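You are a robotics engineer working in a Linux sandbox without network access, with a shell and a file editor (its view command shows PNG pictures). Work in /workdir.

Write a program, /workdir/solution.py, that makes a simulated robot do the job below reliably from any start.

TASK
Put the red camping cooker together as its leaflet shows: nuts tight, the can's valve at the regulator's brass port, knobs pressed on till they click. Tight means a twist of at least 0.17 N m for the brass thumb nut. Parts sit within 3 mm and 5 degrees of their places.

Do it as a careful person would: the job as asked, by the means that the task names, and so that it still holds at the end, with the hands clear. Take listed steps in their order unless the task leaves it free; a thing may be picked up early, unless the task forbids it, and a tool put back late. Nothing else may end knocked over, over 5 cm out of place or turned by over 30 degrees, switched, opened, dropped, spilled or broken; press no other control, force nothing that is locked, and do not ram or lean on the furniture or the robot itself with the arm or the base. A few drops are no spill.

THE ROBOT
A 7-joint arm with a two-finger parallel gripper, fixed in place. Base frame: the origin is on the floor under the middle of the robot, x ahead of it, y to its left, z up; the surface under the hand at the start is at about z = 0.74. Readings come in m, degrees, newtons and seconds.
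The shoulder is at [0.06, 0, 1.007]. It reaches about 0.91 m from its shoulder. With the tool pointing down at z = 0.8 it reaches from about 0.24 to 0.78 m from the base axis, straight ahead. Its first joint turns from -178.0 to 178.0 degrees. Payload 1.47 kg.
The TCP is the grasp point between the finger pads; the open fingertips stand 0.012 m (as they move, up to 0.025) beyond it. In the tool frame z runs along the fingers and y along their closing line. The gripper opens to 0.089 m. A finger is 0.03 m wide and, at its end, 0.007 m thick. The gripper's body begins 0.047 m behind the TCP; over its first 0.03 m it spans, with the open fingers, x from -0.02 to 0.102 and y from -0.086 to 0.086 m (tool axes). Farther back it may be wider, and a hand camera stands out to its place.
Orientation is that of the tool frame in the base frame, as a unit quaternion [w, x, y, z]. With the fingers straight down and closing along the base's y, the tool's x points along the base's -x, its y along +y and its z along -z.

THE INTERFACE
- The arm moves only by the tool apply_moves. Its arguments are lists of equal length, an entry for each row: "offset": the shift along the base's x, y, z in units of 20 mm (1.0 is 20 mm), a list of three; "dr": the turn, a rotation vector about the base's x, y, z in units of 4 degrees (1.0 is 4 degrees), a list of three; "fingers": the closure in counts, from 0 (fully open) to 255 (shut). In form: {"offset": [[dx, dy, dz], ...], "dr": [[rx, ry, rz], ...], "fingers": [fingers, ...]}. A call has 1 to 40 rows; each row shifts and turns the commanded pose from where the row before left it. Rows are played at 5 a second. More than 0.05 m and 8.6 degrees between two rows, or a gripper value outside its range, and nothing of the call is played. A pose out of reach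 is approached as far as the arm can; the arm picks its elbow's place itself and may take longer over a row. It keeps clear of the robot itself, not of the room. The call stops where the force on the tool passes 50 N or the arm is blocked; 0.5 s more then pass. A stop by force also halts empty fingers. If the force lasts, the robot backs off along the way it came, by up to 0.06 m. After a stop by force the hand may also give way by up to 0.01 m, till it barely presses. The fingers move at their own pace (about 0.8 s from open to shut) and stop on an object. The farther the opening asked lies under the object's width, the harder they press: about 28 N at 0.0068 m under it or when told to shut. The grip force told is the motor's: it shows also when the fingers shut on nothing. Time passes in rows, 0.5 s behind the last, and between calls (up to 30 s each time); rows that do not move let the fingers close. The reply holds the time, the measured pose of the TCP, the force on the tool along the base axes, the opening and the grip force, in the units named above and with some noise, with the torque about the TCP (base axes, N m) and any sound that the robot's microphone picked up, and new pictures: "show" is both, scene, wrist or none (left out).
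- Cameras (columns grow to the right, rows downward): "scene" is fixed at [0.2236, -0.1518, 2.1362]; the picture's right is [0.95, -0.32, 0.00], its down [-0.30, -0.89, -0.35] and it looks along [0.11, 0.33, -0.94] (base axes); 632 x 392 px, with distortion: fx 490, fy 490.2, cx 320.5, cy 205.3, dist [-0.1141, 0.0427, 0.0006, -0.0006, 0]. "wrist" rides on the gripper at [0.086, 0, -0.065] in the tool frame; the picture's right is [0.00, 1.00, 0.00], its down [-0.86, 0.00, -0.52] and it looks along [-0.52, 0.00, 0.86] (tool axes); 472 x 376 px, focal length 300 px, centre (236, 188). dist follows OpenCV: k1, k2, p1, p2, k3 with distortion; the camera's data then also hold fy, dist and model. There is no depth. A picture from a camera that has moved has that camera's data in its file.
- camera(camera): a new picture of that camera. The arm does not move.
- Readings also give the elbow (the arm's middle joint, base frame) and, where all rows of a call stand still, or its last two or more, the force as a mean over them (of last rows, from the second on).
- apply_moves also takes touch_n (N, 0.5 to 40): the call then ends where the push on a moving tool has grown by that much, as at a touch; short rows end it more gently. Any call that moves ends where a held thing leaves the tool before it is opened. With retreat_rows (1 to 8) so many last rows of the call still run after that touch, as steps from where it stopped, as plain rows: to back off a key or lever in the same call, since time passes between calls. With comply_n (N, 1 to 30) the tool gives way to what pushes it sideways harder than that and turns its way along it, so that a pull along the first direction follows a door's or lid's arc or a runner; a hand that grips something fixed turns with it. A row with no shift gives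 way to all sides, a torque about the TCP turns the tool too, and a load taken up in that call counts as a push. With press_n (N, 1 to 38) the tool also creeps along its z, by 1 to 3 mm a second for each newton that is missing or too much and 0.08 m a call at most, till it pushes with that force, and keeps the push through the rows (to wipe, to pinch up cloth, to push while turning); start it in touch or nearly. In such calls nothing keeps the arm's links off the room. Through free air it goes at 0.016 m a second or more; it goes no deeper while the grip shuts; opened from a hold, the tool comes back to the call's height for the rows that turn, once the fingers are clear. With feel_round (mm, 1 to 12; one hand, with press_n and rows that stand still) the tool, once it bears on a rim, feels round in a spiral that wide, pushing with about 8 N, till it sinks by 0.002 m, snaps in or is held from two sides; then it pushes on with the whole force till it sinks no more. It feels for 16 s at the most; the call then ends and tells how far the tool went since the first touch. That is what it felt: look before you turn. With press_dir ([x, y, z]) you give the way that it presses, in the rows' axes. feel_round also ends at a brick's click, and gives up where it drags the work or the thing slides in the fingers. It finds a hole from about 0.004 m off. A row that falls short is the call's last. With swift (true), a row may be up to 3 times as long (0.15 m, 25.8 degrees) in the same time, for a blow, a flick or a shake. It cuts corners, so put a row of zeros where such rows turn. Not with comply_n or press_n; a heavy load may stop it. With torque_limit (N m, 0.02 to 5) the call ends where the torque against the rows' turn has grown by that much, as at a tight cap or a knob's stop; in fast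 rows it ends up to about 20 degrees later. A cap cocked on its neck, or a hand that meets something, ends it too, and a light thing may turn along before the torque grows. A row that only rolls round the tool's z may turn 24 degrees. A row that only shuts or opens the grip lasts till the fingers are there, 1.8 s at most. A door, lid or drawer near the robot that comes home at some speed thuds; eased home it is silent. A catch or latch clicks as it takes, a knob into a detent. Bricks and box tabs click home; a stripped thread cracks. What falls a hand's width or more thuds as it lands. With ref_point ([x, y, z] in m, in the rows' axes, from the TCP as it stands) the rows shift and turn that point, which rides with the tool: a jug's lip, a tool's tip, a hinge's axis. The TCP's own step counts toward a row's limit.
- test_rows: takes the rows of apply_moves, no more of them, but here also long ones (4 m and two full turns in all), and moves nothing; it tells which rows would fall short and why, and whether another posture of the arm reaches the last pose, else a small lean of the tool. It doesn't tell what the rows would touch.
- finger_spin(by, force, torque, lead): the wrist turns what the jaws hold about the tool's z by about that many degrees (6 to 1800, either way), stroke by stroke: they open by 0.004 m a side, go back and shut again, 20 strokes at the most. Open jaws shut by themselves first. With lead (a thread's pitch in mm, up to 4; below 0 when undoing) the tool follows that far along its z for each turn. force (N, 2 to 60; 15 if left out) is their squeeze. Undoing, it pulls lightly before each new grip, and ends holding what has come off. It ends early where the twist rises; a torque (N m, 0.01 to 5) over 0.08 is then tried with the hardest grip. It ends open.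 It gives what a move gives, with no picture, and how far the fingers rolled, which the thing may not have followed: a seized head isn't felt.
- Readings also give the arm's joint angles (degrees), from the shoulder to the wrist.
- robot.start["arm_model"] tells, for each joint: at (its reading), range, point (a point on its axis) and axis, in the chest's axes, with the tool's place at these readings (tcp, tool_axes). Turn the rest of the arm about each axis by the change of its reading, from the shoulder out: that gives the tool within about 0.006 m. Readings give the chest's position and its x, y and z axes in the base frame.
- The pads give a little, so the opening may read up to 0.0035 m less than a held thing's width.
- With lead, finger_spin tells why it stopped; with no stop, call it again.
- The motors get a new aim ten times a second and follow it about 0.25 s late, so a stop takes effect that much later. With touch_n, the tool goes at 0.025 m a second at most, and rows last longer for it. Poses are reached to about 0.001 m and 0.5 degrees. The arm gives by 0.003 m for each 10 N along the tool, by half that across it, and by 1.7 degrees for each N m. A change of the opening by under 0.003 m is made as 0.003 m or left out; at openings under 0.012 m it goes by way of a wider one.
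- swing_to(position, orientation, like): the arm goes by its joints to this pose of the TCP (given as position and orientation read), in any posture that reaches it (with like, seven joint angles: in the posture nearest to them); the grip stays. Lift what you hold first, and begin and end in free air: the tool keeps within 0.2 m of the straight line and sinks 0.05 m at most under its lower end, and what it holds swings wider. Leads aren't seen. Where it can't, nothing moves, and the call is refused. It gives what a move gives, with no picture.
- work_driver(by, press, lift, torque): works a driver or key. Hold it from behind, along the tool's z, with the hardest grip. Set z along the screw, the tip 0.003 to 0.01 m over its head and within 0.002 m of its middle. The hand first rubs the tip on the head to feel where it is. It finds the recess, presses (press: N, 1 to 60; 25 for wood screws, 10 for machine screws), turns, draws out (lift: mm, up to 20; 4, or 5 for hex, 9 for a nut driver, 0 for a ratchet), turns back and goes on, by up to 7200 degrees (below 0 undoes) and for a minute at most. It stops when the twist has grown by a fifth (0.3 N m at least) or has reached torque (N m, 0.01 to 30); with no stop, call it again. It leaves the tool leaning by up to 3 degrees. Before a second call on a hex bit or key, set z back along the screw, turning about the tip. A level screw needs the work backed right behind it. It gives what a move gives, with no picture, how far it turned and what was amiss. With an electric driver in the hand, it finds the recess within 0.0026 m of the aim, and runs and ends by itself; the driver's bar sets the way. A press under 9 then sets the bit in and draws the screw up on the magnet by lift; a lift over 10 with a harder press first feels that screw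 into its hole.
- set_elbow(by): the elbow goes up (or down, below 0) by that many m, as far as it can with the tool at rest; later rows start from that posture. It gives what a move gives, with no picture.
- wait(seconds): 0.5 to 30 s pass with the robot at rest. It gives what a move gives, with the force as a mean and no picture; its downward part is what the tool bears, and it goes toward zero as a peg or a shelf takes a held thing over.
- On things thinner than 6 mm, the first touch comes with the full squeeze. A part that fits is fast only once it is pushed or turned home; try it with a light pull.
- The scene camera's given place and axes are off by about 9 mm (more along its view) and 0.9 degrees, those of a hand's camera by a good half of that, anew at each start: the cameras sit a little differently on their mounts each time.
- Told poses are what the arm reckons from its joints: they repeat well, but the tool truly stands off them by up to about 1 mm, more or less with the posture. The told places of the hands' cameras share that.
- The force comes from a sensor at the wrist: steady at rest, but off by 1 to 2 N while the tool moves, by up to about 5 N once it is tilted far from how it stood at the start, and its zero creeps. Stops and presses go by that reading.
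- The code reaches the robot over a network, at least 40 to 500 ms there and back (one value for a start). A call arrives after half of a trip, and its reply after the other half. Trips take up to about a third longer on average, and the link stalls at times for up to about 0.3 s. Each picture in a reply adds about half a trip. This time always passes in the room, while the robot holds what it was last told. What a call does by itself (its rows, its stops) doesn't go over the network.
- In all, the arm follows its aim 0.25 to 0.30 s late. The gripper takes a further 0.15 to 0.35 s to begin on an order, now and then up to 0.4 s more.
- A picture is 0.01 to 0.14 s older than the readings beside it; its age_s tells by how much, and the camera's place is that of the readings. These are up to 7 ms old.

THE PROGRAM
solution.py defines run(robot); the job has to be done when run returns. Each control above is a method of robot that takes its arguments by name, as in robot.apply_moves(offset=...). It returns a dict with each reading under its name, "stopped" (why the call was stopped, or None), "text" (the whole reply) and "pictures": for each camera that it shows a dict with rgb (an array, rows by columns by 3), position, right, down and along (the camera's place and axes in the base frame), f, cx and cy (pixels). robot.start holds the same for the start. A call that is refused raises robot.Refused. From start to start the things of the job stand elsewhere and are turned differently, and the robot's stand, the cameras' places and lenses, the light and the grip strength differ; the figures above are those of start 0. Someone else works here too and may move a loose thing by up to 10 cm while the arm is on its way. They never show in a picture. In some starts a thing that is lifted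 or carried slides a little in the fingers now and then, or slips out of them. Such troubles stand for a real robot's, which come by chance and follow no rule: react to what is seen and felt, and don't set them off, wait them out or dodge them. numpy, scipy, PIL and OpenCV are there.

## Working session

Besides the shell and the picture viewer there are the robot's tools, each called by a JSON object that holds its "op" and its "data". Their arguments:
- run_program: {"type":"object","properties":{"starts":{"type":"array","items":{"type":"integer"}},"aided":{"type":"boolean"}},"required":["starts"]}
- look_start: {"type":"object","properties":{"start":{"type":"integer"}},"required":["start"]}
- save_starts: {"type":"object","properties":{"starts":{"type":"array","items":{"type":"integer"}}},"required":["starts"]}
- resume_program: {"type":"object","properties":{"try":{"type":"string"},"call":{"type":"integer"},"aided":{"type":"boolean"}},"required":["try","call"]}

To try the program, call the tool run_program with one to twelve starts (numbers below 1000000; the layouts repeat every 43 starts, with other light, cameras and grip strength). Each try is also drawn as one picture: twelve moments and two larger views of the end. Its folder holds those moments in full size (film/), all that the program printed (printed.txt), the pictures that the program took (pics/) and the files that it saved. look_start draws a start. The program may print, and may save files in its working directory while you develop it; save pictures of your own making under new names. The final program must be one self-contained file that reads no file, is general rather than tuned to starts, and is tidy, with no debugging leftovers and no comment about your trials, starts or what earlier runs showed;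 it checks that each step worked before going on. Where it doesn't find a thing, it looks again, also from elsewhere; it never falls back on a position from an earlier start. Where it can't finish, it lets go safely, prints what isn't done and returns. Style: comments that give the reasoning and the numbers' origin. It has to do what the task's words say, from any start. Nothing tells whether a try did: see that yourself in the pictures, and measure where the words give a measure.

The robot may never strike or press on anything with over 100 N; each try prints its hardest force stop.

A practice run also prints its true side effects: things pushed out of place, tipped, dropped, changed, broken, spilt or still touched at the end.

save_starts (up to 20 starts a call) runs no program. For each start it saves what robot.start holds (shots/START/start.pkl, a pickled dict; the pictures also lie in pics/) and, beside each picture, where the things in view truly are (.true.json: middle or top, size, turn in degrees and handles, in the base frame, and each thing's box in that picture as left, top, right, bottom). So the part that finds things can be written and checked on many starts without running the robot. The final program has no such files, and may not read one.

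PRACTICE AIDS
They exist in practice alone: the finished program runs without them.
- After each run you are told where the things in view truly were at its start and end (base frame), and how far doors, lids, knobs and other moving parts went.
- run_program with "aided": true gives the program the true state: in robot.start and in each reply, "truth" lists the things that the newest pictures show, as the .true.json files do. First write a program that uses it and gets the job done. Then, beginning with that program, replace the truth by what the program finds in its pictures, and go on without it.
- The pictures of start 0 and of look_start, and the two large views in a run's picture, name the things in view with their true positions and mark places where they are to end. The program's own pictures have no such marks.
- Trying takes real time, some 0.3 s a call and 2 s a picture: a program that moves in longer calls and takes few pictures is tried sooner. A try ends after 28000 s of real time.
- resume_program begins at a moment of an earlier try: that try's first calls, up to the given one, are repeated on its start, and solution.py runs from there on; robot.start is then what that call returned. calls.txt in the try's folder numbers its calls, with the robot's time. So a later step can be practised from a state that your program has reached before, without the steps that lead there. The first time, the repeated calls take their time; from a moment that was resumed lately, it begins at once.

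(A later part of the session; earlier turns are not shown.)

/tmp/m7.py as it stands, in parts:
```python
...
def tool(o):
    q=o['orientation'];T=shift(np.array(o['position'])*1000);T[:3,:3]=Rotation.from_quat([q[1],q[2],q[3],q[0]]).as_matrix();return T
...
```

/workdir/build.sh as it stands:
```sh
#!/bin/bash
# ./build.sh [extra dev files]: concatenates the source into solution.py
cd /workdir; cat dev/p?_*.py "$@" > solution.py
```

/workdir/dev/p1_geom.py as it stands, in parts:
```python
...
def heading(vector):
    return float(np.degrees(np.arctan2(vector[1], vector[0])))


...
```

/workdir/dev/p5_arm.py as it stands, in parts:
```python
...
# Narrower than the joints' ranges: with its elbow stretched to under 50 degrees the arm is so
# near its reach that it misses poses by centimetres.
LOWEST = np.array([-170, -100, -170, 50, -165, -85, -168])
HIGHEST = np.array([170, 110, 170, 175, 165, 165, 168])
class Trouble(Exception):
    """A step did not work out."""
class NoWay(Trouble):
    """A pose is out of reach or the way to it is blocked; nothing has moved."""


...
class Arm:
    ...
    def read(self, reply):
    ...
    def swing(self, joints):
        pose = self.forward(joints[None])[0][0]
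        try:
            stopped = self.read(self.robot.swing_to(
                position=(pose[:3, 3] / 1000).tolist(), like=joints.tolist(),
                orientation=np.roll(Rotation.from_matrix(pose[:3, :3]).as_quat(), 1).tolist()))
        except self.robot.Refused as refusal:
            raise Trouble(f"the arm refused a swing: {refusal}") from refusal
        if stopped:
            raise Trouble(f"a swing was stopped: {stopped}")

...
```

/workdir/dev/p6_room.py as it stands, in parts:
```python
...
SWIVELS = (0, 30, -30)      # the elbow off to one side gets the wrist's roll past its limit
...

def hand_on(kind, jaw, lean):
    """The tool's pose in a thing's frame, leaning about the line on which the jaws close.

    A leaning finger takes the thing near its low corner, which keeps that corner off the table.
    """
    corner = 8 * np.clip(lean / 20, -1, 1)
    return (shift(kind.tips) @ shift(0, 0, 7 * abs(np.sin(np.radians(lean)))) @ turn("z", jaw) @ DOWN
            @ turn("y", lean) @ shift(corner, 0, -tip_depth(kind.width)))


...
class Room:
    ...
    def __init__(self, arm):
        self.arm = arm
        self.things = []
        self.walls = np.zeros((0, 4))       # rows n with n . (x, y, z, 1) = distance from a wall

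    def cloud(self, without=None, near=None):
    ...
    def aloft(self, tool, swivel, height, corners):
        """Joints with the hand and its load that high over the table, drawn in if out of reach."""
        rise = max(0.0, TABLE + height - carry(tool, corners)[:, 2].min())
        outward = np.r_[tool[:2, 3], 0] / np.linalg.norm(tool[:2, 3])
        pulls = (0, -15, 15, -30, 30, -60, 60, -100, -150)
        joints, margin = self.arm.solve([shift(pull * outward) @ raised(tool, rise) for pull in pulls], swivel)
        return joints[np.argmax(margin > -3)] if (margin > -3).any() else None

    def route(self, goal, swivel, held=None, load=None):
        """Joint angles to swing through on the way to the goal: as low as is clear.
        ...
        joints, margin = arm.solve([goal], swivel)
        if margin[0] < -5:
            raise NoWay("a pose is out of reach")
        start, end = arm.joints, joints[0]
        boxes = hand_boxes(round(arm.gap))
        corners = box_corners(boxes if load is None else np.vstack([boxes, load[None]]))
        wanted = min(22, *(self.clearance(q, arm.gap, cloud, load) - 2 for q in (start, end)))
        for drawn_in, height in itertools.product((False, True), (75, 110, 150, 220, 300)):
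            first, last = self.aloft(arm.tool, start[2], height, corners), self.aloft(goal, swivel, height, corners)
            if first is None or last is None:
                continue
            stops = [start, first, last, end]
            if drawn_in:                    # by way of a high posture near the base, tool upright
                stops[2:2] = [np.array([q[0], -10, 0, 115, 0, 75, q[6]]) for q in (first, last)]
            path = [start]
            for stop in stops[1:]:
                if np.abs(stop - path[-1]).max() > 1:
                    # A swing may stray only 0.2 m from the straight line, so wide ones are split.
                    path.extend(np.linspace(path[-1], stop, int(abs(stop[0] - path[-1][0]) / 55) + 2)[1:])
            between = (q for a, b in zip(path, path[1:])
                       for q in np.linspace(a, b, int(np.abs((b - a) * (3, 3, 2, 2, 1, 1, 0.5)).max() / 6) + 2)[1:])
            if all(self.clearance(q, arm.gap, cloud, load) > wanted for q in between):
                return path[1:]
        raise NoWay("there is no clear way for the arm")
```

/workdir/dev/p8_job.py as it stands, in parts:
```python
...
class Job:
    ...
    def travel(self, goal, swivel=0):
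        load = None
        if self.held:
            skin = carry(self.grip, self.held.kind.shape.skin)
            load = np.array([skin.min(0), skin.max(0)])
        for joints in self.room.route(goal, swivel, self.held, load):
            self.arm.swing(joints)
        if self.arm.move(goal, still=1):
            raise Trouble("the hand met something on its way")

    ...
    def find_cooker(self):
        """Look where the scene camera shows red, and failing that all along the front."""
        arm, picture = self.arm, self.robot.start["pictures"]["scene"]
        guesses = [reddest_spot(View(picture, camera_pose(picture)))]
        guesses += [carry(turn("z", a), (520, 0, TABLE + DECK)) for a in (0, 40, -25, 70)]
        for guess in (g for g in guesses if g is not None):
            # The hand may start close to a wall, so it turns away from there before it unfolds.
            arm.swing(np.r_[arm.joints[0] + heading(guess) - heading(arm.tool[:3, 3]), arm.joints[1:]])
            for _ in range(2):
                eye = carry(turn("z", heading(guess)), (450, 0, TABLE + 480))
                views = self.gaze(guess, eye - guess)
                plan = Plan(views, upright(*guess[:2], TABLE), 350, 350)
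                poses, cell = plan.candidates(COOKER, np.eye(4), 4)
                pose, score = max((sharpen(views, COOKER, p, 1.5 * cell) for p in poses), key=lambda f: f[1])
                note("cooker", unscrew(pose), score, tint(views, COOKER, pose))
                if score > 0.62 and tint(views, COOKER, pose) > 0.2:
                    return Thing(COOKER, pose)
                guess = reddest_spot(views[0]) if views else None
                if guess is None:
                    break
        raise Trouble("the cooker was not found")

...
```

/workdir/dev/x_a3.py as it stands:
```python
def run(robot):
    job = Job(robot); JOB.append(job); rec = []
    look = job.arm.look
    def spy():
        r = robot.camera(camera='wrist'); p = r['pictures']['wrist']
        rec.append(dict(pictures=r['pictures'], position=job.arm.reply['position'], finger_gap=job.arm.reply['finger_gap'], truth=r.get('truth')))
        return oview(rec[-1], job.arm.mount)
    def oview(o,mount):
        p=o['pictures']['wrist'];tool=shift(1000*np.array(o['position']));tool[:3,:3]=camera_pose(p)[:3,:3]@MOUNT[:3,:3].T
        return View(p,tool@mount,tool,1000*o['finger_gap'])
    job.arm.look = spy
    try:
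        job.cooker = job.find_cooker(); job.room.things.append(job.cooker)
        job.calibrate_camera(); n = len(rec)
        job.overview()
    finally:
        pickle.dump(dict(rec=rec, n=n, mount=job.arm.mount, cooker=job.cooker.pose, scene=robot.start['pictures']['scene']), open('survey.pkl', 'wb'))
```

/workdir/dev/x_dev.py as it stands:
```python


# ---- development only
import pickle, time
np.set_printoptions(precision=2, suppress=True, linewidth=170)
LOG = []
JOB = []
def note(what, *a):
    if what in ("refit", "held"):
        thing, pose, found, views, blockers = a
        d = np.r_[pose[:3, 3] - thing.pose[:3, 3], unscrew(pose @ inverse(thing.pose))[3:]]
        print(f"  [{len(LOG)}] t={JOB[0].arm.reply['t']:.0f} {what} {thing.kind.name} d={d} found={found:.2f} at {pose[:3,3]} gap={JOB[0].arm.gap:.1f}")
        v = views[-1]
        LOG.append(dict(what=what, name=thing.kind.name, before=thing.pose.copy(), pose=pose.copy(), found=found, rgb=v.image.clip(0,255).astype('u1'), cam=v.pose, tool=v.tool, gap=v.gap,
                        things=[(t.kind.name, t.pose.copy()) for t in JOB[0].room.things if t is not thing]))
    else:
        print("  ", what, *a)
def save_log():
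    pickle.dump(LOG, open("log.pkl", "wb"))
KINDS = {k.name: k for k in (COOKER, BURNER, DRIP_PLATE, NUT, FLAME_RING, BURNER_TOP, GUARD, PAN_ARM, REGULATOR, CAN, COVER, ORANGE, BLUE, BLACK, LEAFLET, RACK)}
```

{"op": "run_program", "data": {"starts": [6], "aided": true}}

```text
start 6: the program ran to its end; ended at 41 s after 17 calls; force stops 0; side effects: none; picture: runs/016_start6/film.png
truly, at the start (base frame, m): red camping cooker middle [0.548, 0.372, 0.784], turned -43.0 degrees; burner body middle [0.662, 0.503, 0.767], turned -61.0 degrees; brass flame ring middle [0.471, 0.571, 0.749], turned 42.0 degrees; black burner top middle [0.332, 0.282, 0.748], turned 47.0 degrees; steel drip plate middle [0.246, 0.492, 0.748], turned 53.0 degrees; wind guard ring middle [0.362, 0.631, 0.754], turned 109.0 degrees; black pan arm middle [0.577, 0.11, 0.774], turned -48.0 degrees; black pan arm middle [0.608, 0.138, 0.774], turned -48.0 degrees; black pan arm middle [0.639, 0.166, 0.774], turned -48.0 degrees; black pan arm middle [0.671, 0.194, 0.774], turned -48.0 degrees; gas regulator middle [0.655, 0.011, 0.767], turned -21.0 degrees; slim butane can middle [0.82, 0.137, 0.771], turned -56.0 degrees; red bay cover middle [0.786, 0.277, 0.753], turned -40.0 degrees; brass thumb nut middle [0.433, 0.253, 0.751], turned -7.0 degrees; brass thumb nut middle [0.492, 0.175, 0.751], turned -158.0 degrees; black gas knob middle [0.692, 0.081, 0.75], turned -53.0 degrees
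truly, at the end (base frame, m): red camping cooker middle [0.548, 0.372, 0.784], turned -43.0 degrees; burner body middle [0.662, 0.503, 0.767], turned -61.0 degrees; brass flame ring middle [0.471, 0.571, 0.749], turned 42.0 degrees; black burner top middle [0.332, 0.282, 0.748], turned 47.0 degrees; steel drip plate middle [0.246, 0.492, 0.748], turned 53.0 degrees; wind guard ring middle [0.362, 0.631, 0.754], turned 109.0 degrees; black pan arm middle [0.577, 0.11, 0.774], turned -48.0 degrees; black pan arm middle [0.608, 0.138, 0.774], turned -48.0 degrees; black pan arm middle [0.639, 0.166, 0.774], turned -48.0 degrees; black pan arm middle [0.671, 0.194, 0.774], turned -48.0 degrees; slim butane can middle [0.82, 0.137, 0.771], turned -56.0 degrees; red bay cover middle [0.786, 0.277, 0.753], turned -40.0 degrees; brass thumb nut middle [0.433, 0.253, 0.751], turned -7.0 degrees; brass thumb nut middle [0.492, 0.175, 0.751], turned -158.0 degrees; black gas knob middle [0.692, 0.081, 0.75], turned -53.0 degrees; pan arm holder middle [0.626, 0.15, 0.752], turned -48.0 degrees
[-92.4 -45.1  49.1 123.5  32.4  89.9 126.6] [ 390.7 -129.5 1056. ]
REF [-92. -45.  49. 124.  32.  90. 127.] [-40. -45.  49. 124.  32.  90. 127.] [ 366.  181. 1056.]
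REF [-92. -45.  49. 124.  32.  90. 127.] [-47. -45.  49. 124.  32.  90. 127.] [ 385.  142. 1056.]
ok  [-92. -45.  49. 124.  32.  90. 127.] [-62. -45.  49. 124.  32.  90. 127.] [ 1.7  1.2 -0.8  0.3 -1.1 -1.1  1. ]
ok  [-61. -44.  48. 124.  31.  89. 128.] [-82. -45.  49. 124.  32.  90. 127.] [ 2.   1.4 -0.7  0.2 -1.2 -1.1  1.4]
ok  [-80. -44.  48. 124.  31.  89. 128.] [-62. -45.  49. 124.  32.  90. 127.] [ 1.5  1.  -0.6  0.3 -1.  -0.9  1.1]
REF [-61. -44.  48. 124.  31.  89. 128.] [-47. -45.  49. 124.  32.  90. 127.] [ 385.  142. 1056.]
REF [-61. -44.  48. 124.  31.  89. 128.] [-40. -45.  49. 124.  32.  90. 127.] [ 366.  181. 1056.]
REF [-61. -44.  48. 124.  31.  89. 128.] [-32. -45.  49. 124.  32.  90. 127.] [ 337.  222. 1056.]
ok  [-61. -44.  48. 124.  31.  89. 128.] [-92. -45.  49. 124.  32.  90. 127.] [ 2.2  1.9 -0.6  0.  -1.7 -1.   1.7]
ok  [-90. -43.  48. 124.  31.  89. 128.] [  0.   0.   0. 100.   0.  80.   0.] [-5.9 -0.1  5.9  0.1  0.1 -0.2  0. ]
ok  [ -6.  -0.   6. 100.   0.  80.   0.] [ 60.   0.   0. 100.   0.  80.   0.] [-35.2   0.3  35.2  -0.4  -0.3   0.3   0.2]
ok  [ 25.   0.  35. 100.  -0.  80.   0.] [  0.   0.   0. 100.   0.  80. 160.] [-4.1  0.1  4.2 -0.1  0.1  0.1  0.1]
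ok  [ -4.   0.   4. 100.   0.  80. 160.] [   0.    0.    0.  100.    0.   80. -160.] [-3.3  0.   3.3  0.   0.1 -0.1  0.1]
ok  [  -3.    0.    3.  100.    0.   80. -160.] [-20. -20.   0. 130.   0.  20.   0.] [ 0.3  0.  -0.2  0.  -0.4 -0.2  0.3]
ok  [-20. -20.  -0. 130.  -0.  20.   0.] [ 30. -30.   0. 130.  40.  10.  90.] [ 0.1  0.1  0.   0.  -1.1 -0.2  1. ]
ok  [ 30. -30.   0. 130.  39.  10.  91.] [ 30. -10.   0. 100. -60.  40. -90.] [-1.4  0.1  1.4 -0.1  0.2  0.1  0. ]
ok  [ 29. -10.   1. 100. -60.  40. -90.] [  0.   0.   0. 100.   0.  80.   0.] [ 12.2   0.  -12.1  -0.1   0.    0.1   0.1]
```

```bash
cd /workdir; python3 - <<'E'
p='/workdir/dev/p5_arm.py';s=open(p).read()
s=s.replace('''# near its reach that it misses poses by centimetres.
LOWEST = np.array([-170, -100,''','''# near its reach that it misses poses by centimetres, and behind it stands its own mast.
LOWEST = np.array([-170, -32,''').replace('''raise Trouble(f"the arm refused a swing''','''raise NoWay(f"the arm refused a swing''').replace("the way to it is blocked; nothing has moved.","the way to it is blocked.")
open(p,'w').write(s)
p='/workdir/dev/p6_room.py';s=open(p).read()
s=s.replace('''def hand_on(''','''def folded(azimuth, roll):
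    """Joint angles that hold the tool upright, high and near the base, clear of everything."""
    return np.array([azimuth, -10, 0, 115, 0, 75, roll], float)


def hand_on(''').replace('''            if drawn_in:                    # by way of a high posture near the base, tool upright
                stops[2:2] = [np.array([q[0], -10, 0, 115, 0, 75, q[6]]) for q in (first, last)]''','''            if drawn_in:
                stops[2:2] = [folded(q[0] + 0.8 * q[2], q[6]) for q in (first, last)]''')
s=s.replace("self.aloft(arm.tool, start[2], height, corners)","self.aloft(arm.tool, self.swivel, height, corners)")
s=s.replace('''        self.things = []
''','''        self.things = []
        self.swivel = 0                     # that of the last route
''',1).replace('''                return path[1:]
''','''                self.swivel = swivel
                return path[1:]
''')
s=s.replace("pulls = (0, -15, 15, -30, 30, -60, 60, -100, -150)","pulls = (0, -15, 15, -30, 30, -60, 60, -100, 100, -150)")
open(p,'w').write(s)
p='/workdir/dev/p8_job.py';s=open(p).read()
s=s.replace('''        for joints in self.room.route(goal, swivel, self.held, load):
            self.arm.swing(joints)
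''','''        for choice in sorted(SWIVELS, key=lambda s: abs(s - swivel)):
            try:
                for joints in self.room.route(goal, choice, self.held, load):
                    self.arm.swing(joints)
                break
            except NoWay as why:
                note("noway", why, choice, self.arm.joints.round())
        else:
            raise NoWay("the arm found no way to a pose")
''').replace("arm.swing(np.r_[arm.joints[0] + heading(guess) - heading(arm.tool[:3, 3]), arm.joints[1:]])","arm.swing(folded(heading(guess), arm.joints[6]))")
open(p,'w').write(s)
E
sed -i 's/    try:\n        job.cooker/XX/; s/job = Job(robot); JOB.append(job); rec = \[\]/job = Job(robot); JOB.append(job); rec = []; n = 0/' dev/x_a3.py; ./build.sh dev/x_dev.py dev/x_a3.py
```

```text
(no output)
```

{"op": "run_program", "data": {"starts": [6,31,9,15,20,35,39,41], "aided": true}}

```text
start 6: the program ran to its end; ended at 52 s after 47 calls; force stops 0; side effects: none; picture: runs/017_start6/film.png
truly, at the start (base frame, m): red camping cooker middle [0.548, 0.372, 0.784], turned -43.0 degrees; burner body middle [0.662, 0.503, 0.767], turned -61.0 degrees; brass flame ring middle [0.471, 0.571, 0.749], turned 42.0 degrees; black burner top middle [0.332, 0.282, 0.748], turned 47.0 degrees; steel drip plate middle [0.246, 0.492, 0.748], turned 53.0 degrees; wind guard ring middle [0.362, 0.631, 0.754], turned 109.0 degrees; black pan arm middle [0.577, 0.11, 0.774], turned -48.0 degrees; black pan arm middle [0.608, 0.138, 0.774], turned -48.0 degrees; black pan arm middle [0.639, 0.166, 0.774], turned -48.0 degrees; black pan arm middle [0.671, 0.194, 0.774], turned -48.0 degrees; gas regulator middle [0.655, 0.011, 0.767], turned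 -21.0 degrees; slim butane can middle [0.82, 0.137, 0.771], turned -56.0 degrees; red bay cover middle [0.786, 0.277, 0.753], turned -40.0 degrees; brass thumb nut middle [0.433, 0.253, 0.751], turned -7.0 degrees; brass thumb nut middle [0.492, 0.175, 0.751], turned -158.0 degrees; black gas knob middle [0.692, 0.081, 0.75], turned -53.0 degrees
truly, at the end (base frame, m): red camping cooker middle [0.548, 0.372, 0.784], turned -43.0 degrees; burner body middle [0.662, 0.503, 0.767], turned -61.0 degrees; brass flame ring middle [0.471, 0.571, 0.749], turned 42.0 degrees; black burner top middle [0.332, 0.282, 0.748], turned 47.0 degrees; steel drip plate middle [0.246, 0.492, 0.748], turned 53.0 degrees; wind guard ring middle [0.362, 0.631, 0.754], turned 109.0 degrees; black pan arm middle [0.577, 0.11, 0.774], turned -48.0 degrees; black pan arm middle [0.608, 0.138, 0.774], turned -48.0 degrees; black pan arm middle [0.639, 0.166, 0.774], turned -48.0 degrees; black pan arm middle [0.671, 0.194, 0.774], turned -48.0 degrees; gas regulator middle [0.655, 0.011, 0.767], turned -21.0 degrees; slim butane can middle [0.82, 0.137, 0.771], turned -56.0 degrees; red bay cover middle [0.786, 0.277, 0.753], turned -40.0 degrees; brass thumb nut middle [0.433, 0.253, 0.751], turned -7.0 degrees; brass thumb nut middle [0.492, 0.175, 0.751], turned -158.0 degrees; black gas knob middle [0.692, 0.081, 0.75], turned -53.0 degrees
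   cooker [550.51 366.93 740.     0.    -0.   -42.56] 0.8641269109077425 0.8787878787878788
   mount [-1.86 -0.6   1.8  -0.03 -0.39  0.2 ] [547.84 371.31 739.27  -0.    -0.   -42.68] 6

start 31: the program ran to its end; ended at 51 s after 41 calls; force stops 0; side effects: none; picture: runs/017_start31/film.png
truly, at the start (base frame, m): red camping cooker middle [0.502, 0.067, 0.784], turned -90.0 degrees; burner body middle [0.669, 0.208, 0.767], turned -1.0 degrees; brass flame ring middle [0.595, 0.439, 0.749], turned -93.0 degrees; black burner top middle [0.325, 0.12, 0.748], turned -39.0 degrees; steel drip plate middle [0.37, 0.352, 0.748], turned 86.0 degrees; wind guard ring middle [0.605, 0.325, 0.754], turned -31.0 degrees; black pan arm middle [0.322, -0.132, 0.774], turned -90.0 degrees; black pan arm middle [0.364, -0.132, 0.774], turned -90.0 degrees; black pan arm middle [0.406, -0.132, 0.774], turned -90.0 degrees; black pan arm middle [0.448, -0.132, 0.774], turned -90.0 degrees; gas regulator middle [0.3, -0.224, 0.767], turned 115.0 degrees; slim butane can middle [0.525, -0.249, 0.771], turned -87.0 degrees; red bay cover middle [0.599, -0.148, 0.753], turned -90.0 degrees; brass thumb nut middle [0.317, 0.028, 0.751], turned -72.0 degrees; brass thumb nut middle [0.286, -0.052, 0.751], turned 55.0 degrees; black gas knob middle [0.405, -0.219, 0.75], turned -173.0 degrees
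truly, at the end (base frame, m): red camping cooker middle [0.502, 0.067, 0.784], turned -90.0 degrees; burner body middle [0.669, 0.208, 0.767], turned -1.0 degrees; brass flame ring middle [0.595, 0.439, 0.749], turned -93.0 degrees; black burner top middle [0.325, 0.12, 0.748], turned -39.0 degrees; steel drip plate middle [0.37, 0.352, 0.748], turned 86.0 degrees; wind guard ring middle [0.605, 0.325, 0.754], turned -31.0 degrees; slim butane can middle [0.525, -0.249, 0.771], turned -87.0 degrees; red bay cover middle [0.599, -0.148, 0.753], turned -90.0 degrees; brass thumb nut middle [0.286, -0.052, 0.751], turned 55.0 degrees; black gas knob middle [0.405, -0.219, 0.75], turned -173.0 degrees; orange spark button middle [0.693, -0.27, 0.748], turned -108.0 degrees; blue lock knob middle [0.51, -0.319, 0.752], turned 84.0 degrees
   cooker [500.47  68.93 740.     0.     0.   -89.25] 0.8164083247687005 0.4
   mount [-1.12  1.24  0.49  0.36  0.43  0.74] [501.78  66.82 739.4   -0.    -0.   -89.96] 6

start 9: the program ran to its end; ended at 67 s after 47 calls; force stops 0; side effects: none; picture: runs/017_start9/film.png
truly, at the start (base frame, m): red camping cooker middle [0.564, 0.319, 0.784], turned 48.0 degrees; burner body middle [0.473, 0.507, 0.767], turned -38.0 degrees; brass flame ring middle [0.312, 0.278, 0.749], turned -67.0 degrees; black burner top middle [0.382, 0.193, 0.748], turned -60.0 degrees; steel drip plate middle [0.231, 0.413, 0.748], turned -54.0 degrees; wind guard ring middle [0.391, 0.663, 0.754], turned -33.0 degrees; black pan arm middle [0.56, 0.044, 0.774], turned -48.0 degrees; black pan arm middle [0.591, 0.072, 0.774], turned -48.0 degrees; black pan arm middle [0.623, 0.1, 0.774], turned -48.0 degrees; black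 pan arm middle [0.654, 0.127, 0.774], turned -48.0 degrees; gas regulator middle [0.593, -0.046, 0.767], turned 40.0 degrees; slim butane can middle [0.888, 0.129, 0.771], turned -56.0 degrees; red bay cover middle [0.773, 0.217, 0.753], turned -46.0 degrees; brass thumb nut middle [0.466, 0.133, 0.751], turned -48.0 degrees; brass thumb nut middle [0.401, 0.12, 0.751], turned -150.0 degrees; black gas knob middle [0.69, 0.015, 0.75], turned 132.0 degrees
truly, at the end (base frame, m): red camping cooker middle [0.564, 0.319, 0.784], turned 48.0 degrees; burner body middle [0.473, 0.507, 0.767], turned -38.0 degrees; brass flame ring middle [0.312, 0.278, 0.749], turned -67.0 degrees; black burner top middle [0.382, 0.193, 0.748], turned -60.0 degrees; steel drip plate middle [0.231, 0.413, 0.748], turned -54.0 degrees; wind guard ring middle [0.391, 0.663, 0.754], turned -33.0 degrees; black pan arm middle [0.56, 0.044, 0.774], turned -48.0 degrees; black pan arm middle [0.591, 0.072, 0.774], turned -48.0 degrees; black pan arm middle [0.623, 0.1, 0.774], turned -48.0 degrees; black pan arm middle [0.654, 0.127, 0.774], turned -48.0 degrees; gas regulator middle [0.593, -0.046, 0.767], turned 40.0 degrees; slim butane can middle [0.888, 0.129, 0.771], turned -56.0 degrees; red bay cover middle [0.773, 0.217, 0.753], turned -46.0 degrees; brass thumb nut middle [0.466, 0.133, 0.751], turned -48.0 degrees; brass thumb nut middle [0.401, 0.12, 0.751], turned -150.0 degrees; black gas knob middle [0.69, 0.015, 0.75], turned 132.0 degrees
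   cooker [558.35 322.67 740.    -0.     0.    48.72] 0.8297957384781783 0.8153846153846154
   mount [ 0.65 -5.24 -3.48 -0.17  0.48 -0.11] [563.47 320.17 739.44  -0.    -0.    48.46] 6

start 15: the program ran to its end; ended at 51 s after 46 calls; force stops 0; side effects: none; picture: runs/017_start15/film.png
truly, at the start (base frame, m): red camping cooker middle [0.499, -0.175, 0.784], turned -91.0 degrees; burner body middle [0.567, 0.035, 0.767], turned 107.0 degrees; brass flame ring middle [0.316, -0.049, 0.749], turned 7.0 degrees; black burner top middle [0.299, -0.151, 0.748], turned -109.0 degrees; steel drip plate middle [0.391, 0.126, 0.748], turned -76.0 degrees; wind guard ring middle [0.594, 0.186, 0.754], turned -17.0 degrees; black pan arm middle [0.315, -0.402, 0.774], turned -86.0 degrees; black pan arm middle [0.356, -0.399, 0.774], turned -86.0 degrees; black pan arm middle [0.398, -0.396, 0.774], turned -86.0 degrees; black pan arm middle [0.44, -0.394, 0.774], turned -86.0 degrees; gas regulator middle [0.314, -0.505, 0.767], turned -75.0 degrees; slim butane can middle [0.62, -0.549, 0.771], turned -80.0 degrees; red bay cover middle [0.588, -0.401, 0.753], turned -92.0 degrees; brass thumb nut middle [0.316, -0.221, 0.751], turned -50.0 degrees; brass thumb nut middle [0.312, -0.321, 0.751], turned 46.0 degrees; black gas knob middle [0.493, -0.506, 0.75], turned -101.0 degrees
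truly, at the end (base frame, m): red camping cooker middle [0.499, -0.175, 0.784], turned -91.0 degrees; burner body middle [0.567, 0.035, 0.767], turned 107.0 degrees; brass flame ring middle [0.316, -0.049, 0.749], turned 7.0 degrees; black burner top middle [0.299, -0.151, 0.748], turned -109.0 degrees; steel drip plate middle [0.391, 0.126, 0.748], turned -76.0 degrees; wind guard ring middle [0.594, 0.186, 0.754], turned -17.0 degrees; black pan arm middle [0.315, -0.402, 0.774], turned -86.0 degrees; black pan arm middle [0.356, -0.399, 0.774], turned -86.0 degrees; black pan arm middle [0.398, -0.396, 0.774], turned -86.0 degrees; black pan arm middle [0.44, -0.394, 0.774], turned -86.0 degrees; gas regulator middle [0.314, -0.505, 0.767], turned -75.0 degrees; slim butane can middle [0.62, -0.549, 0.771], turned -80.0 degrees; red bay cover middle [0.588, -0.401, 0.753], turned -92.0 degrees; brass thumb nut middle [0.316, -0.221, 0.751], turned -50.0 degrees; brass thumb nut middle [0.312, -0.321, 0.751], turned 46.0 degrees; black gas knob middle [0.493, -0.506, 0.75], turned -101.0 degrees
   cooker [ 504.67 -182.67  740.      0.      0.    -91.48] 0.7221495344052834 0.47692307692307695
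   mount [-2.01 -4.85 -6.67 -0.94 -0.13  0.65] [ 503.81 -179.68  739.18    0.      0.    -92.27] 6

start 20: the program ran to its end; ended at 56 s after 46 calls; force stops 0; side effects: none; picture: runs/017_start20/film.png
truly, at the start (base frame, m): red camping cooker middle [0.558, -0.071, 0.784], turned -177.0 degrees; burner body middle [0.471, 0.342, 0.767], turned 179.0 degrees; brass flame ring middle [0.324, 0.016, 0.749], turned -41.0 degrees; black burner top middle [0.35, -0.094, 0.748], turned 40.0 degrees; steel drip plate middle [0.42, 0.19, 0.748], turned -102.0 degrees; wind guard ring middle [0.657, 0.234, 0.754], turned -21.0 degrees; black pan arm middle [0.313, -0.28, 0.774], turned -86.0 degrees; black pan arm middle [0.355, -0.277, 0.774], turned -86.0 degrees; black pan arm middle [0.397, -0.273, 0.774], turned -86.0 degrees; black pan arm middle [0.439, -0.27, 0.774], turned -86.0 degrees; gas regulator middle [0.467, -0.425, 0.767], turned -143.0 degrees; slim butane can middle [0.629, -0.42, 0.771], turned -96.0 degrees; red bay cover middle [0.591, -0.287, 0.753], turned -84.0 degrees; brass thumb nut middle [0.251, -0.035, 0.751], turned 143.0 degrees; brass thumb nut middle [0.37, -0.187, 0.751], turned -98.0 degrees; black gas knob middle [0.34, -0.388, 0.75], turned -52.0 degrees
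truly, at the end (base frame, m): red camping cooker middle [0.558, -0.071, 0.784], turned -177.0 degrees; burner body middle [0.471, 0.342, 0.767], turned 179.0 degrees; brass flame ring middle [0.324, 0.016, 0.749], turned -41.0 degrees; black burner top middle [0.35, -0.094, 0.748], turned 40.0 degrees; steel drip plate middle [0.42, 0.19, 0.748], turned -102.0 degrees; wind guard ring middle [0.657, 0.234, 0.754], turned -21.0 degrees; black pan arm middle [0.313, -0.28, 0.774], turned -86.0 degrees; black pan arm middle [0.355, -0.277, 0.774], turned -86.0 degrees; black pan arm middle [0.397, -0.273, 0.774], turned -86.0 degrees; black pan arm middle [0.439, -0.27, 0.774], turned -86.0 degrees; gas regulator middle [0.467, -0.425, 0.767], turned -143.0 degrees; slim butane can middle [0.629, -0.42, 0.771], turned -96.0 degrees; red bay cover middle [0.591, -0.287, 0.753], turned -84.0 degrees; brass thumb nut middle [0.251, -0.035, 0.751], turned 143.0 degrees; brass thumb nut middle [0.37, -0.187, 0.751], turned -98.0 degrees; black gas knob middle [0.34, -0.388, 0.75], turned -52.0 degrees
   cooker [ 558.33  -68.82  740.      0.      0.   -176.96] 0.9042049013099482 0.8307692307692308
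   mount [-2.47  0.26  3.1   0.09  0.54  0.19] [ 558.13  -70.77  739.59    0.     -0.   -177.18] 6

start 35: the program ran to its end; ended at 66 s after 46 calls; force stops 0; side effects: none; picture: runs/017_start35/film.png
truly, at the start (base frame, m): red camping cooker middle [0.481, 0.464, 0.784], turned -50.0 degrees; burner body middle [0.269, 0.667, 0.767], turned -66.0 degrees; brass flame ring middle [0.291, 0.373, 0.749], turned -136.0 degrees; black burner top middle [0.426, 0.232, 0.748], turned -105.0 degrees; steel drip plate middle [0.135, 0.557, 0.748], turned 139.0 degrees; wind guard ring middle [0.385, 0.764, 0.754], turned -100.0 degrees; black pan arm middle [0.498, 0.17, 0.774], turned -45.0 degrees; black pan arm middle [0.528, 0.199, 0.774], turned -45.0 degrees; black pan arm middle [0.557, 0.229, 0.774], turned -45.0 degrees; black pan arm middle [0.587, 0.259, 0.774], turned -45.0 degrees; gas regulator middle [0.617, 0.057, 0.767], turned 55.0 degrees; slim butane can middle [0.722, 0.211, 0.771], turned -53.0 degrees; red bay cover middle [0.699, 0.352, 0.753], turned -50.0 degrees; brass thumb nut middle [0.368, 0.288, 0.751], turned 11.0 degrees; brass thumb nut middle [0.459, 0.132, 0.751], turned 162.0 degrees; black gas knob middle [0.652, 0.11, 0.75], turned -157.0 degrees
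truly, at the end (base frame, m): red camping cooker middle [0.481, 0.464, 0.784], turned -50.0 degrees; burner body middle [0.269, 0.667, 0.767], turned -66.0 degrees; brass flame ring middle [0.291, 0.373, 0.749], turned -136.0 degrees; black burner top middle [0.426, 0.232, 0.748], turned -105.0 degrees; steel drip plate middle [0.135, 0.557, 0.748], turned 139.0 degrees; wind guard ring middle [0.385, 0.764, 0.754], turned -100.0 degrees; black pan arm middle [0.498, 0.17, 0.774], turned -45.0 degrees; black pan arm middle [0.528, 0.199, 0.774], turned -45.0 degrees; black pan arm middle [0.557, 0.229, 0.774], turned -45.0 degrees; black pan arm middle [0.587, 0.259, 0.774], turned -45.0 degrees; gas regulator middle [0.617, 0.057, 0.767], turned 55.0 degrees; slim butane can middle [0.722, 0.211, 0.771], turned -53.0 degrees; red bay cover middle [0.699, 0.352, 0.753], turned -50.0 degrees; brass thumb nut middle [0.368, 0.288, 0.751], turned 11.0 degrees; brass thumb nut middle [0.459, 0.132, 0.751], turned 162.0 degrees; black gas knob middle [0.652, 0.11, 0.75], turned -157.0 degrees
   cooker [479.57 468.15 740.    -0.     0.   -49.72] 0.7301945446750445 0.7142857142857143
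   mount [ 3.01  0.82 -6.69 -0.1   0.01  0.54] [480.89 464.   739.35  -0.     0.   -50.37] 6

start 39: the program ran to its end; ended at 72 s after 49 calls; force stops 0; side effects: none; picture: runs/017_start39/film.png
truly, at the start (base frame, m): red camping cooker middle [0.371, 0.414, 0.784], turned -45.0 degrees; burner body middle [0.281, 0.611, 0.767], turned 86.0 degrees; brass flame ring middle [0.194, 0.579, 0.749], turned -138.0 degrees; steel drip plate middle [0.062, 0.502, 0.748], turned -52.0 degrees; wind guard ring middle [0.225, 0.728, 0.754], turned 86.0 degrees; black pan arm middle [0.375, 0.128, 0.774], turned -43.0 degrees; black pan arm middle [0.404, 0.159, 0.774], turned -43.0 degrees; black pan arm middle [0.433, 0.19, 0.774], turned -43.0 degrees; black pan arm middle [0.461, 0.22, 0.774], turned -43.0 degrees; gas regulator middle [0.549, 0.076, 0.767], turned 105.0 degrees; slim butane can middle [0.703, 0.243, 0.771], turned -62.0 degrees; red bay cover middle [0.585, 0.31, 0.753], turned -38.0 degrees; brass thumb nut middle [0.25, 0.259, 0.751], turned 141.0 degrees; brass thumb nut middle [0.297, 0.173, 0.751], turned 11.0 degrees; black gas knob middle [0.482, 0.094, 0.75], turned -156.0 degrees; orange spark button middle [0.336, 0.239, 0.748], turned -157.0 degrees
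truly, at the end (base frame, m): red camping cooker middle [0.371, 0.414, 0.784], turned -45.0 degrees; burner body middle [0.281, 0.611, 0.767], turned 86.0 degrees; brass flame ring middle [0.194, 0.579, 0.749], turned -138.0 degrees; black burner top middle [0.19, 0.346, 0.748], turned -82.0 degrees; steel drip plate middle [0.062, 0.502, 0.748], turned -52.0 degrees; wind guard ring middle [0.225, 0.728, 0.754], turned 86.0 degrees; black pan arm middle [0.375, 0.128, 0.774], turned -43.0 degrees; black pan arm middle [0.404, 0.159, 0.774], turned -43.0 degrees; black pan arm middle [0.433, 0.19, 0.774], turned -43.0 degrees; black pan arm middle [0.461, 0.22, 0.774], turned -43.0 degrees; gas regulator middle [0.549, 0.076, 0.767], turned 105.0 degrees; slim butane can middle [0.703, 0.243, 0.771], turned -62.0 degrees; red bay cover middle [0.585, 0.31, 0.753], turned -38.0 degrees; brass thumb nut middle [0.25, 0.259, 0.751], turned 141.0 degrees; brass thumb nut middle [0.297, 0.173, 0.751], turned 11.0 degrees; black gas knob middle [0.482, 0.094, 0.75], turned -156.0 degrees
   cooker [373.48 408.26 740.    -0.    -0.   -45.24] 0.8236948479973187 0.2608695652173913
   mount [-2.84  1.14 -2.08  0.46 -0.15 -0.67] [372.11 413.27 738.42  -0.    -0.   -44.62] 6

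start 41: the program ran to its end; ended at 55 s after 47 calls; force stops 0; side effects: none; picture: runs/017_start41/film.png
truly, at the start (base frame, m): red camping cooker middle [0.501, 0.364, 0.784], turned -135.0 degrees; burner body middle [0.382, 0.636, 0.767], turned -145.0 degrees; brass flame ring middle [0.301, 0.263, 0.749], turned -154.0 degrees; black burner top middle [0.389, 0.517, 0.748], turned -151.0 degrees; steel drip plate middle [0.167, 0.476, 0.748], turned 41.0 degrees; wind guard ring middle [0.255, 0.669, 0.754], turned -125.0 degrees; black pan arm middle [0.492, 0.072, 0.774], turned -40.0 degrees; black pan arm middle [0.519, 0.104, 0.774], turned -40.0 degrees; black pan arm middle [0.547, 0.136, 0.774], turned -40.0 degrees; black pan arm middle [0.574, 0.168, 0.774], turned -40.0 degrees; gas regulator middle [0.587, -0.015, 0.767], turned 75.0 degrees; slim butane can middle [0.808, 0.198, 0.771], turned -14.0 degrees; red bay cover middle [0.699, 0.288, 0.753], turned -54.0 degrees; brass thumb nut middle [0.392, 0.195, 0.751], turned 87.0 degrees; brass thumb nut middle [0.444, 0.157, 0.751], turned 17.0 degrees; black gas knob middle [0.685, 0.084, 0.75], turned 64.0 degrees
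truly, at the end (base frame, m): red camping cooker middle [0.501, 0.364, 0.784], turned -135.0 degrees; burner body middle [0.382, 0.636, 0.767], turned -145.0 degrees; brass flame ring middle [0.301, 0.263, 0.749], turned -154.0 degrees; black burner top middle [0.389, 0.517, 0.748], turned -151.0 degrees; steel drip plate middle [0.167, 0.476, 0.748], turned 41.0 degrees; wind guard ring middle [0.255, 0.669, 0.754], turned -125.0 degrees; black pan arm middle [0.492, 0.072, 0.774], turned -40.0 degrees; black pan arm middle [0.519, 0.104, 0.774], turned -40.0 degrees; black pan arm middle [0.547, 0.136, 0.774], turned -40.0 degrees; black pan arm middle [0.574, 0.168, 0.774], turned -40.0 degrees; gas regulator middle [0.587, -0.015, 0.767], turned 75.0 degrees; slim butane can middle [0.808, 0.198, 0.771], turned -14.0 degrees; red bay cover middle [0.699, 0.288, 0.753], turned -54.0 degrees; brass thumb nut middle [0.392, 0.195, 0.751], turned 87.0 degrees; brass thumb nut middle [0.444, 0.157, 0.751], turned 17.0 degrees; black gas knob middle [0.685, 0.084, 0.75], turned 64.0 degrees
   cooker [ 501.29  370.57  740.      0.     -0.   -134.77] 0.730019026889371 0.8709677419354839
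   mount [ 6.38  0.99 -7.37 -0.21  0.    0.35] [ 500.81  363.88  739.21    0.     -0.   -135.1 ] 6
```

```bash
cd /workdir && wc -l dev/*.py tools/*.py && cat build.sh
```

```text
   12 dev/e1.py
   35 dev/e2.py
   36 dev/e3.py
   23 dev/kin.py
   52 dev/lib0.py
   13 dev/p0_head.py
   66 dev/p1_geom.py
  102 dev/p2_shape.py
  211 dev/p3_parts.py
  203 dev/p4_vision.py
  141 dev/p5_arm.py
  174 dev/p6_room.py
  125 dev/p7_search.py
  149 dev/p8_job.py
   59 dev/x_a1.py
   14 dev/x_a2.py
   17 dev/x_a3.py
    8 dev/x_a4.py
   20 dev/x_dev.py
   11 tools/cam.py
   22 tools/dv.py
   15 tools/lg.py
  110 tools/meas.py
   19 tools/sheet.py
   11 tools/showlog.py
    8 tools/tab.py
 1656 total
#!/bin/bash
# ./build.sh [extra dev files]: concatenates the source into solution.py
cd /workdir; cat dev/p?_*.py "$@" > solution.py
```

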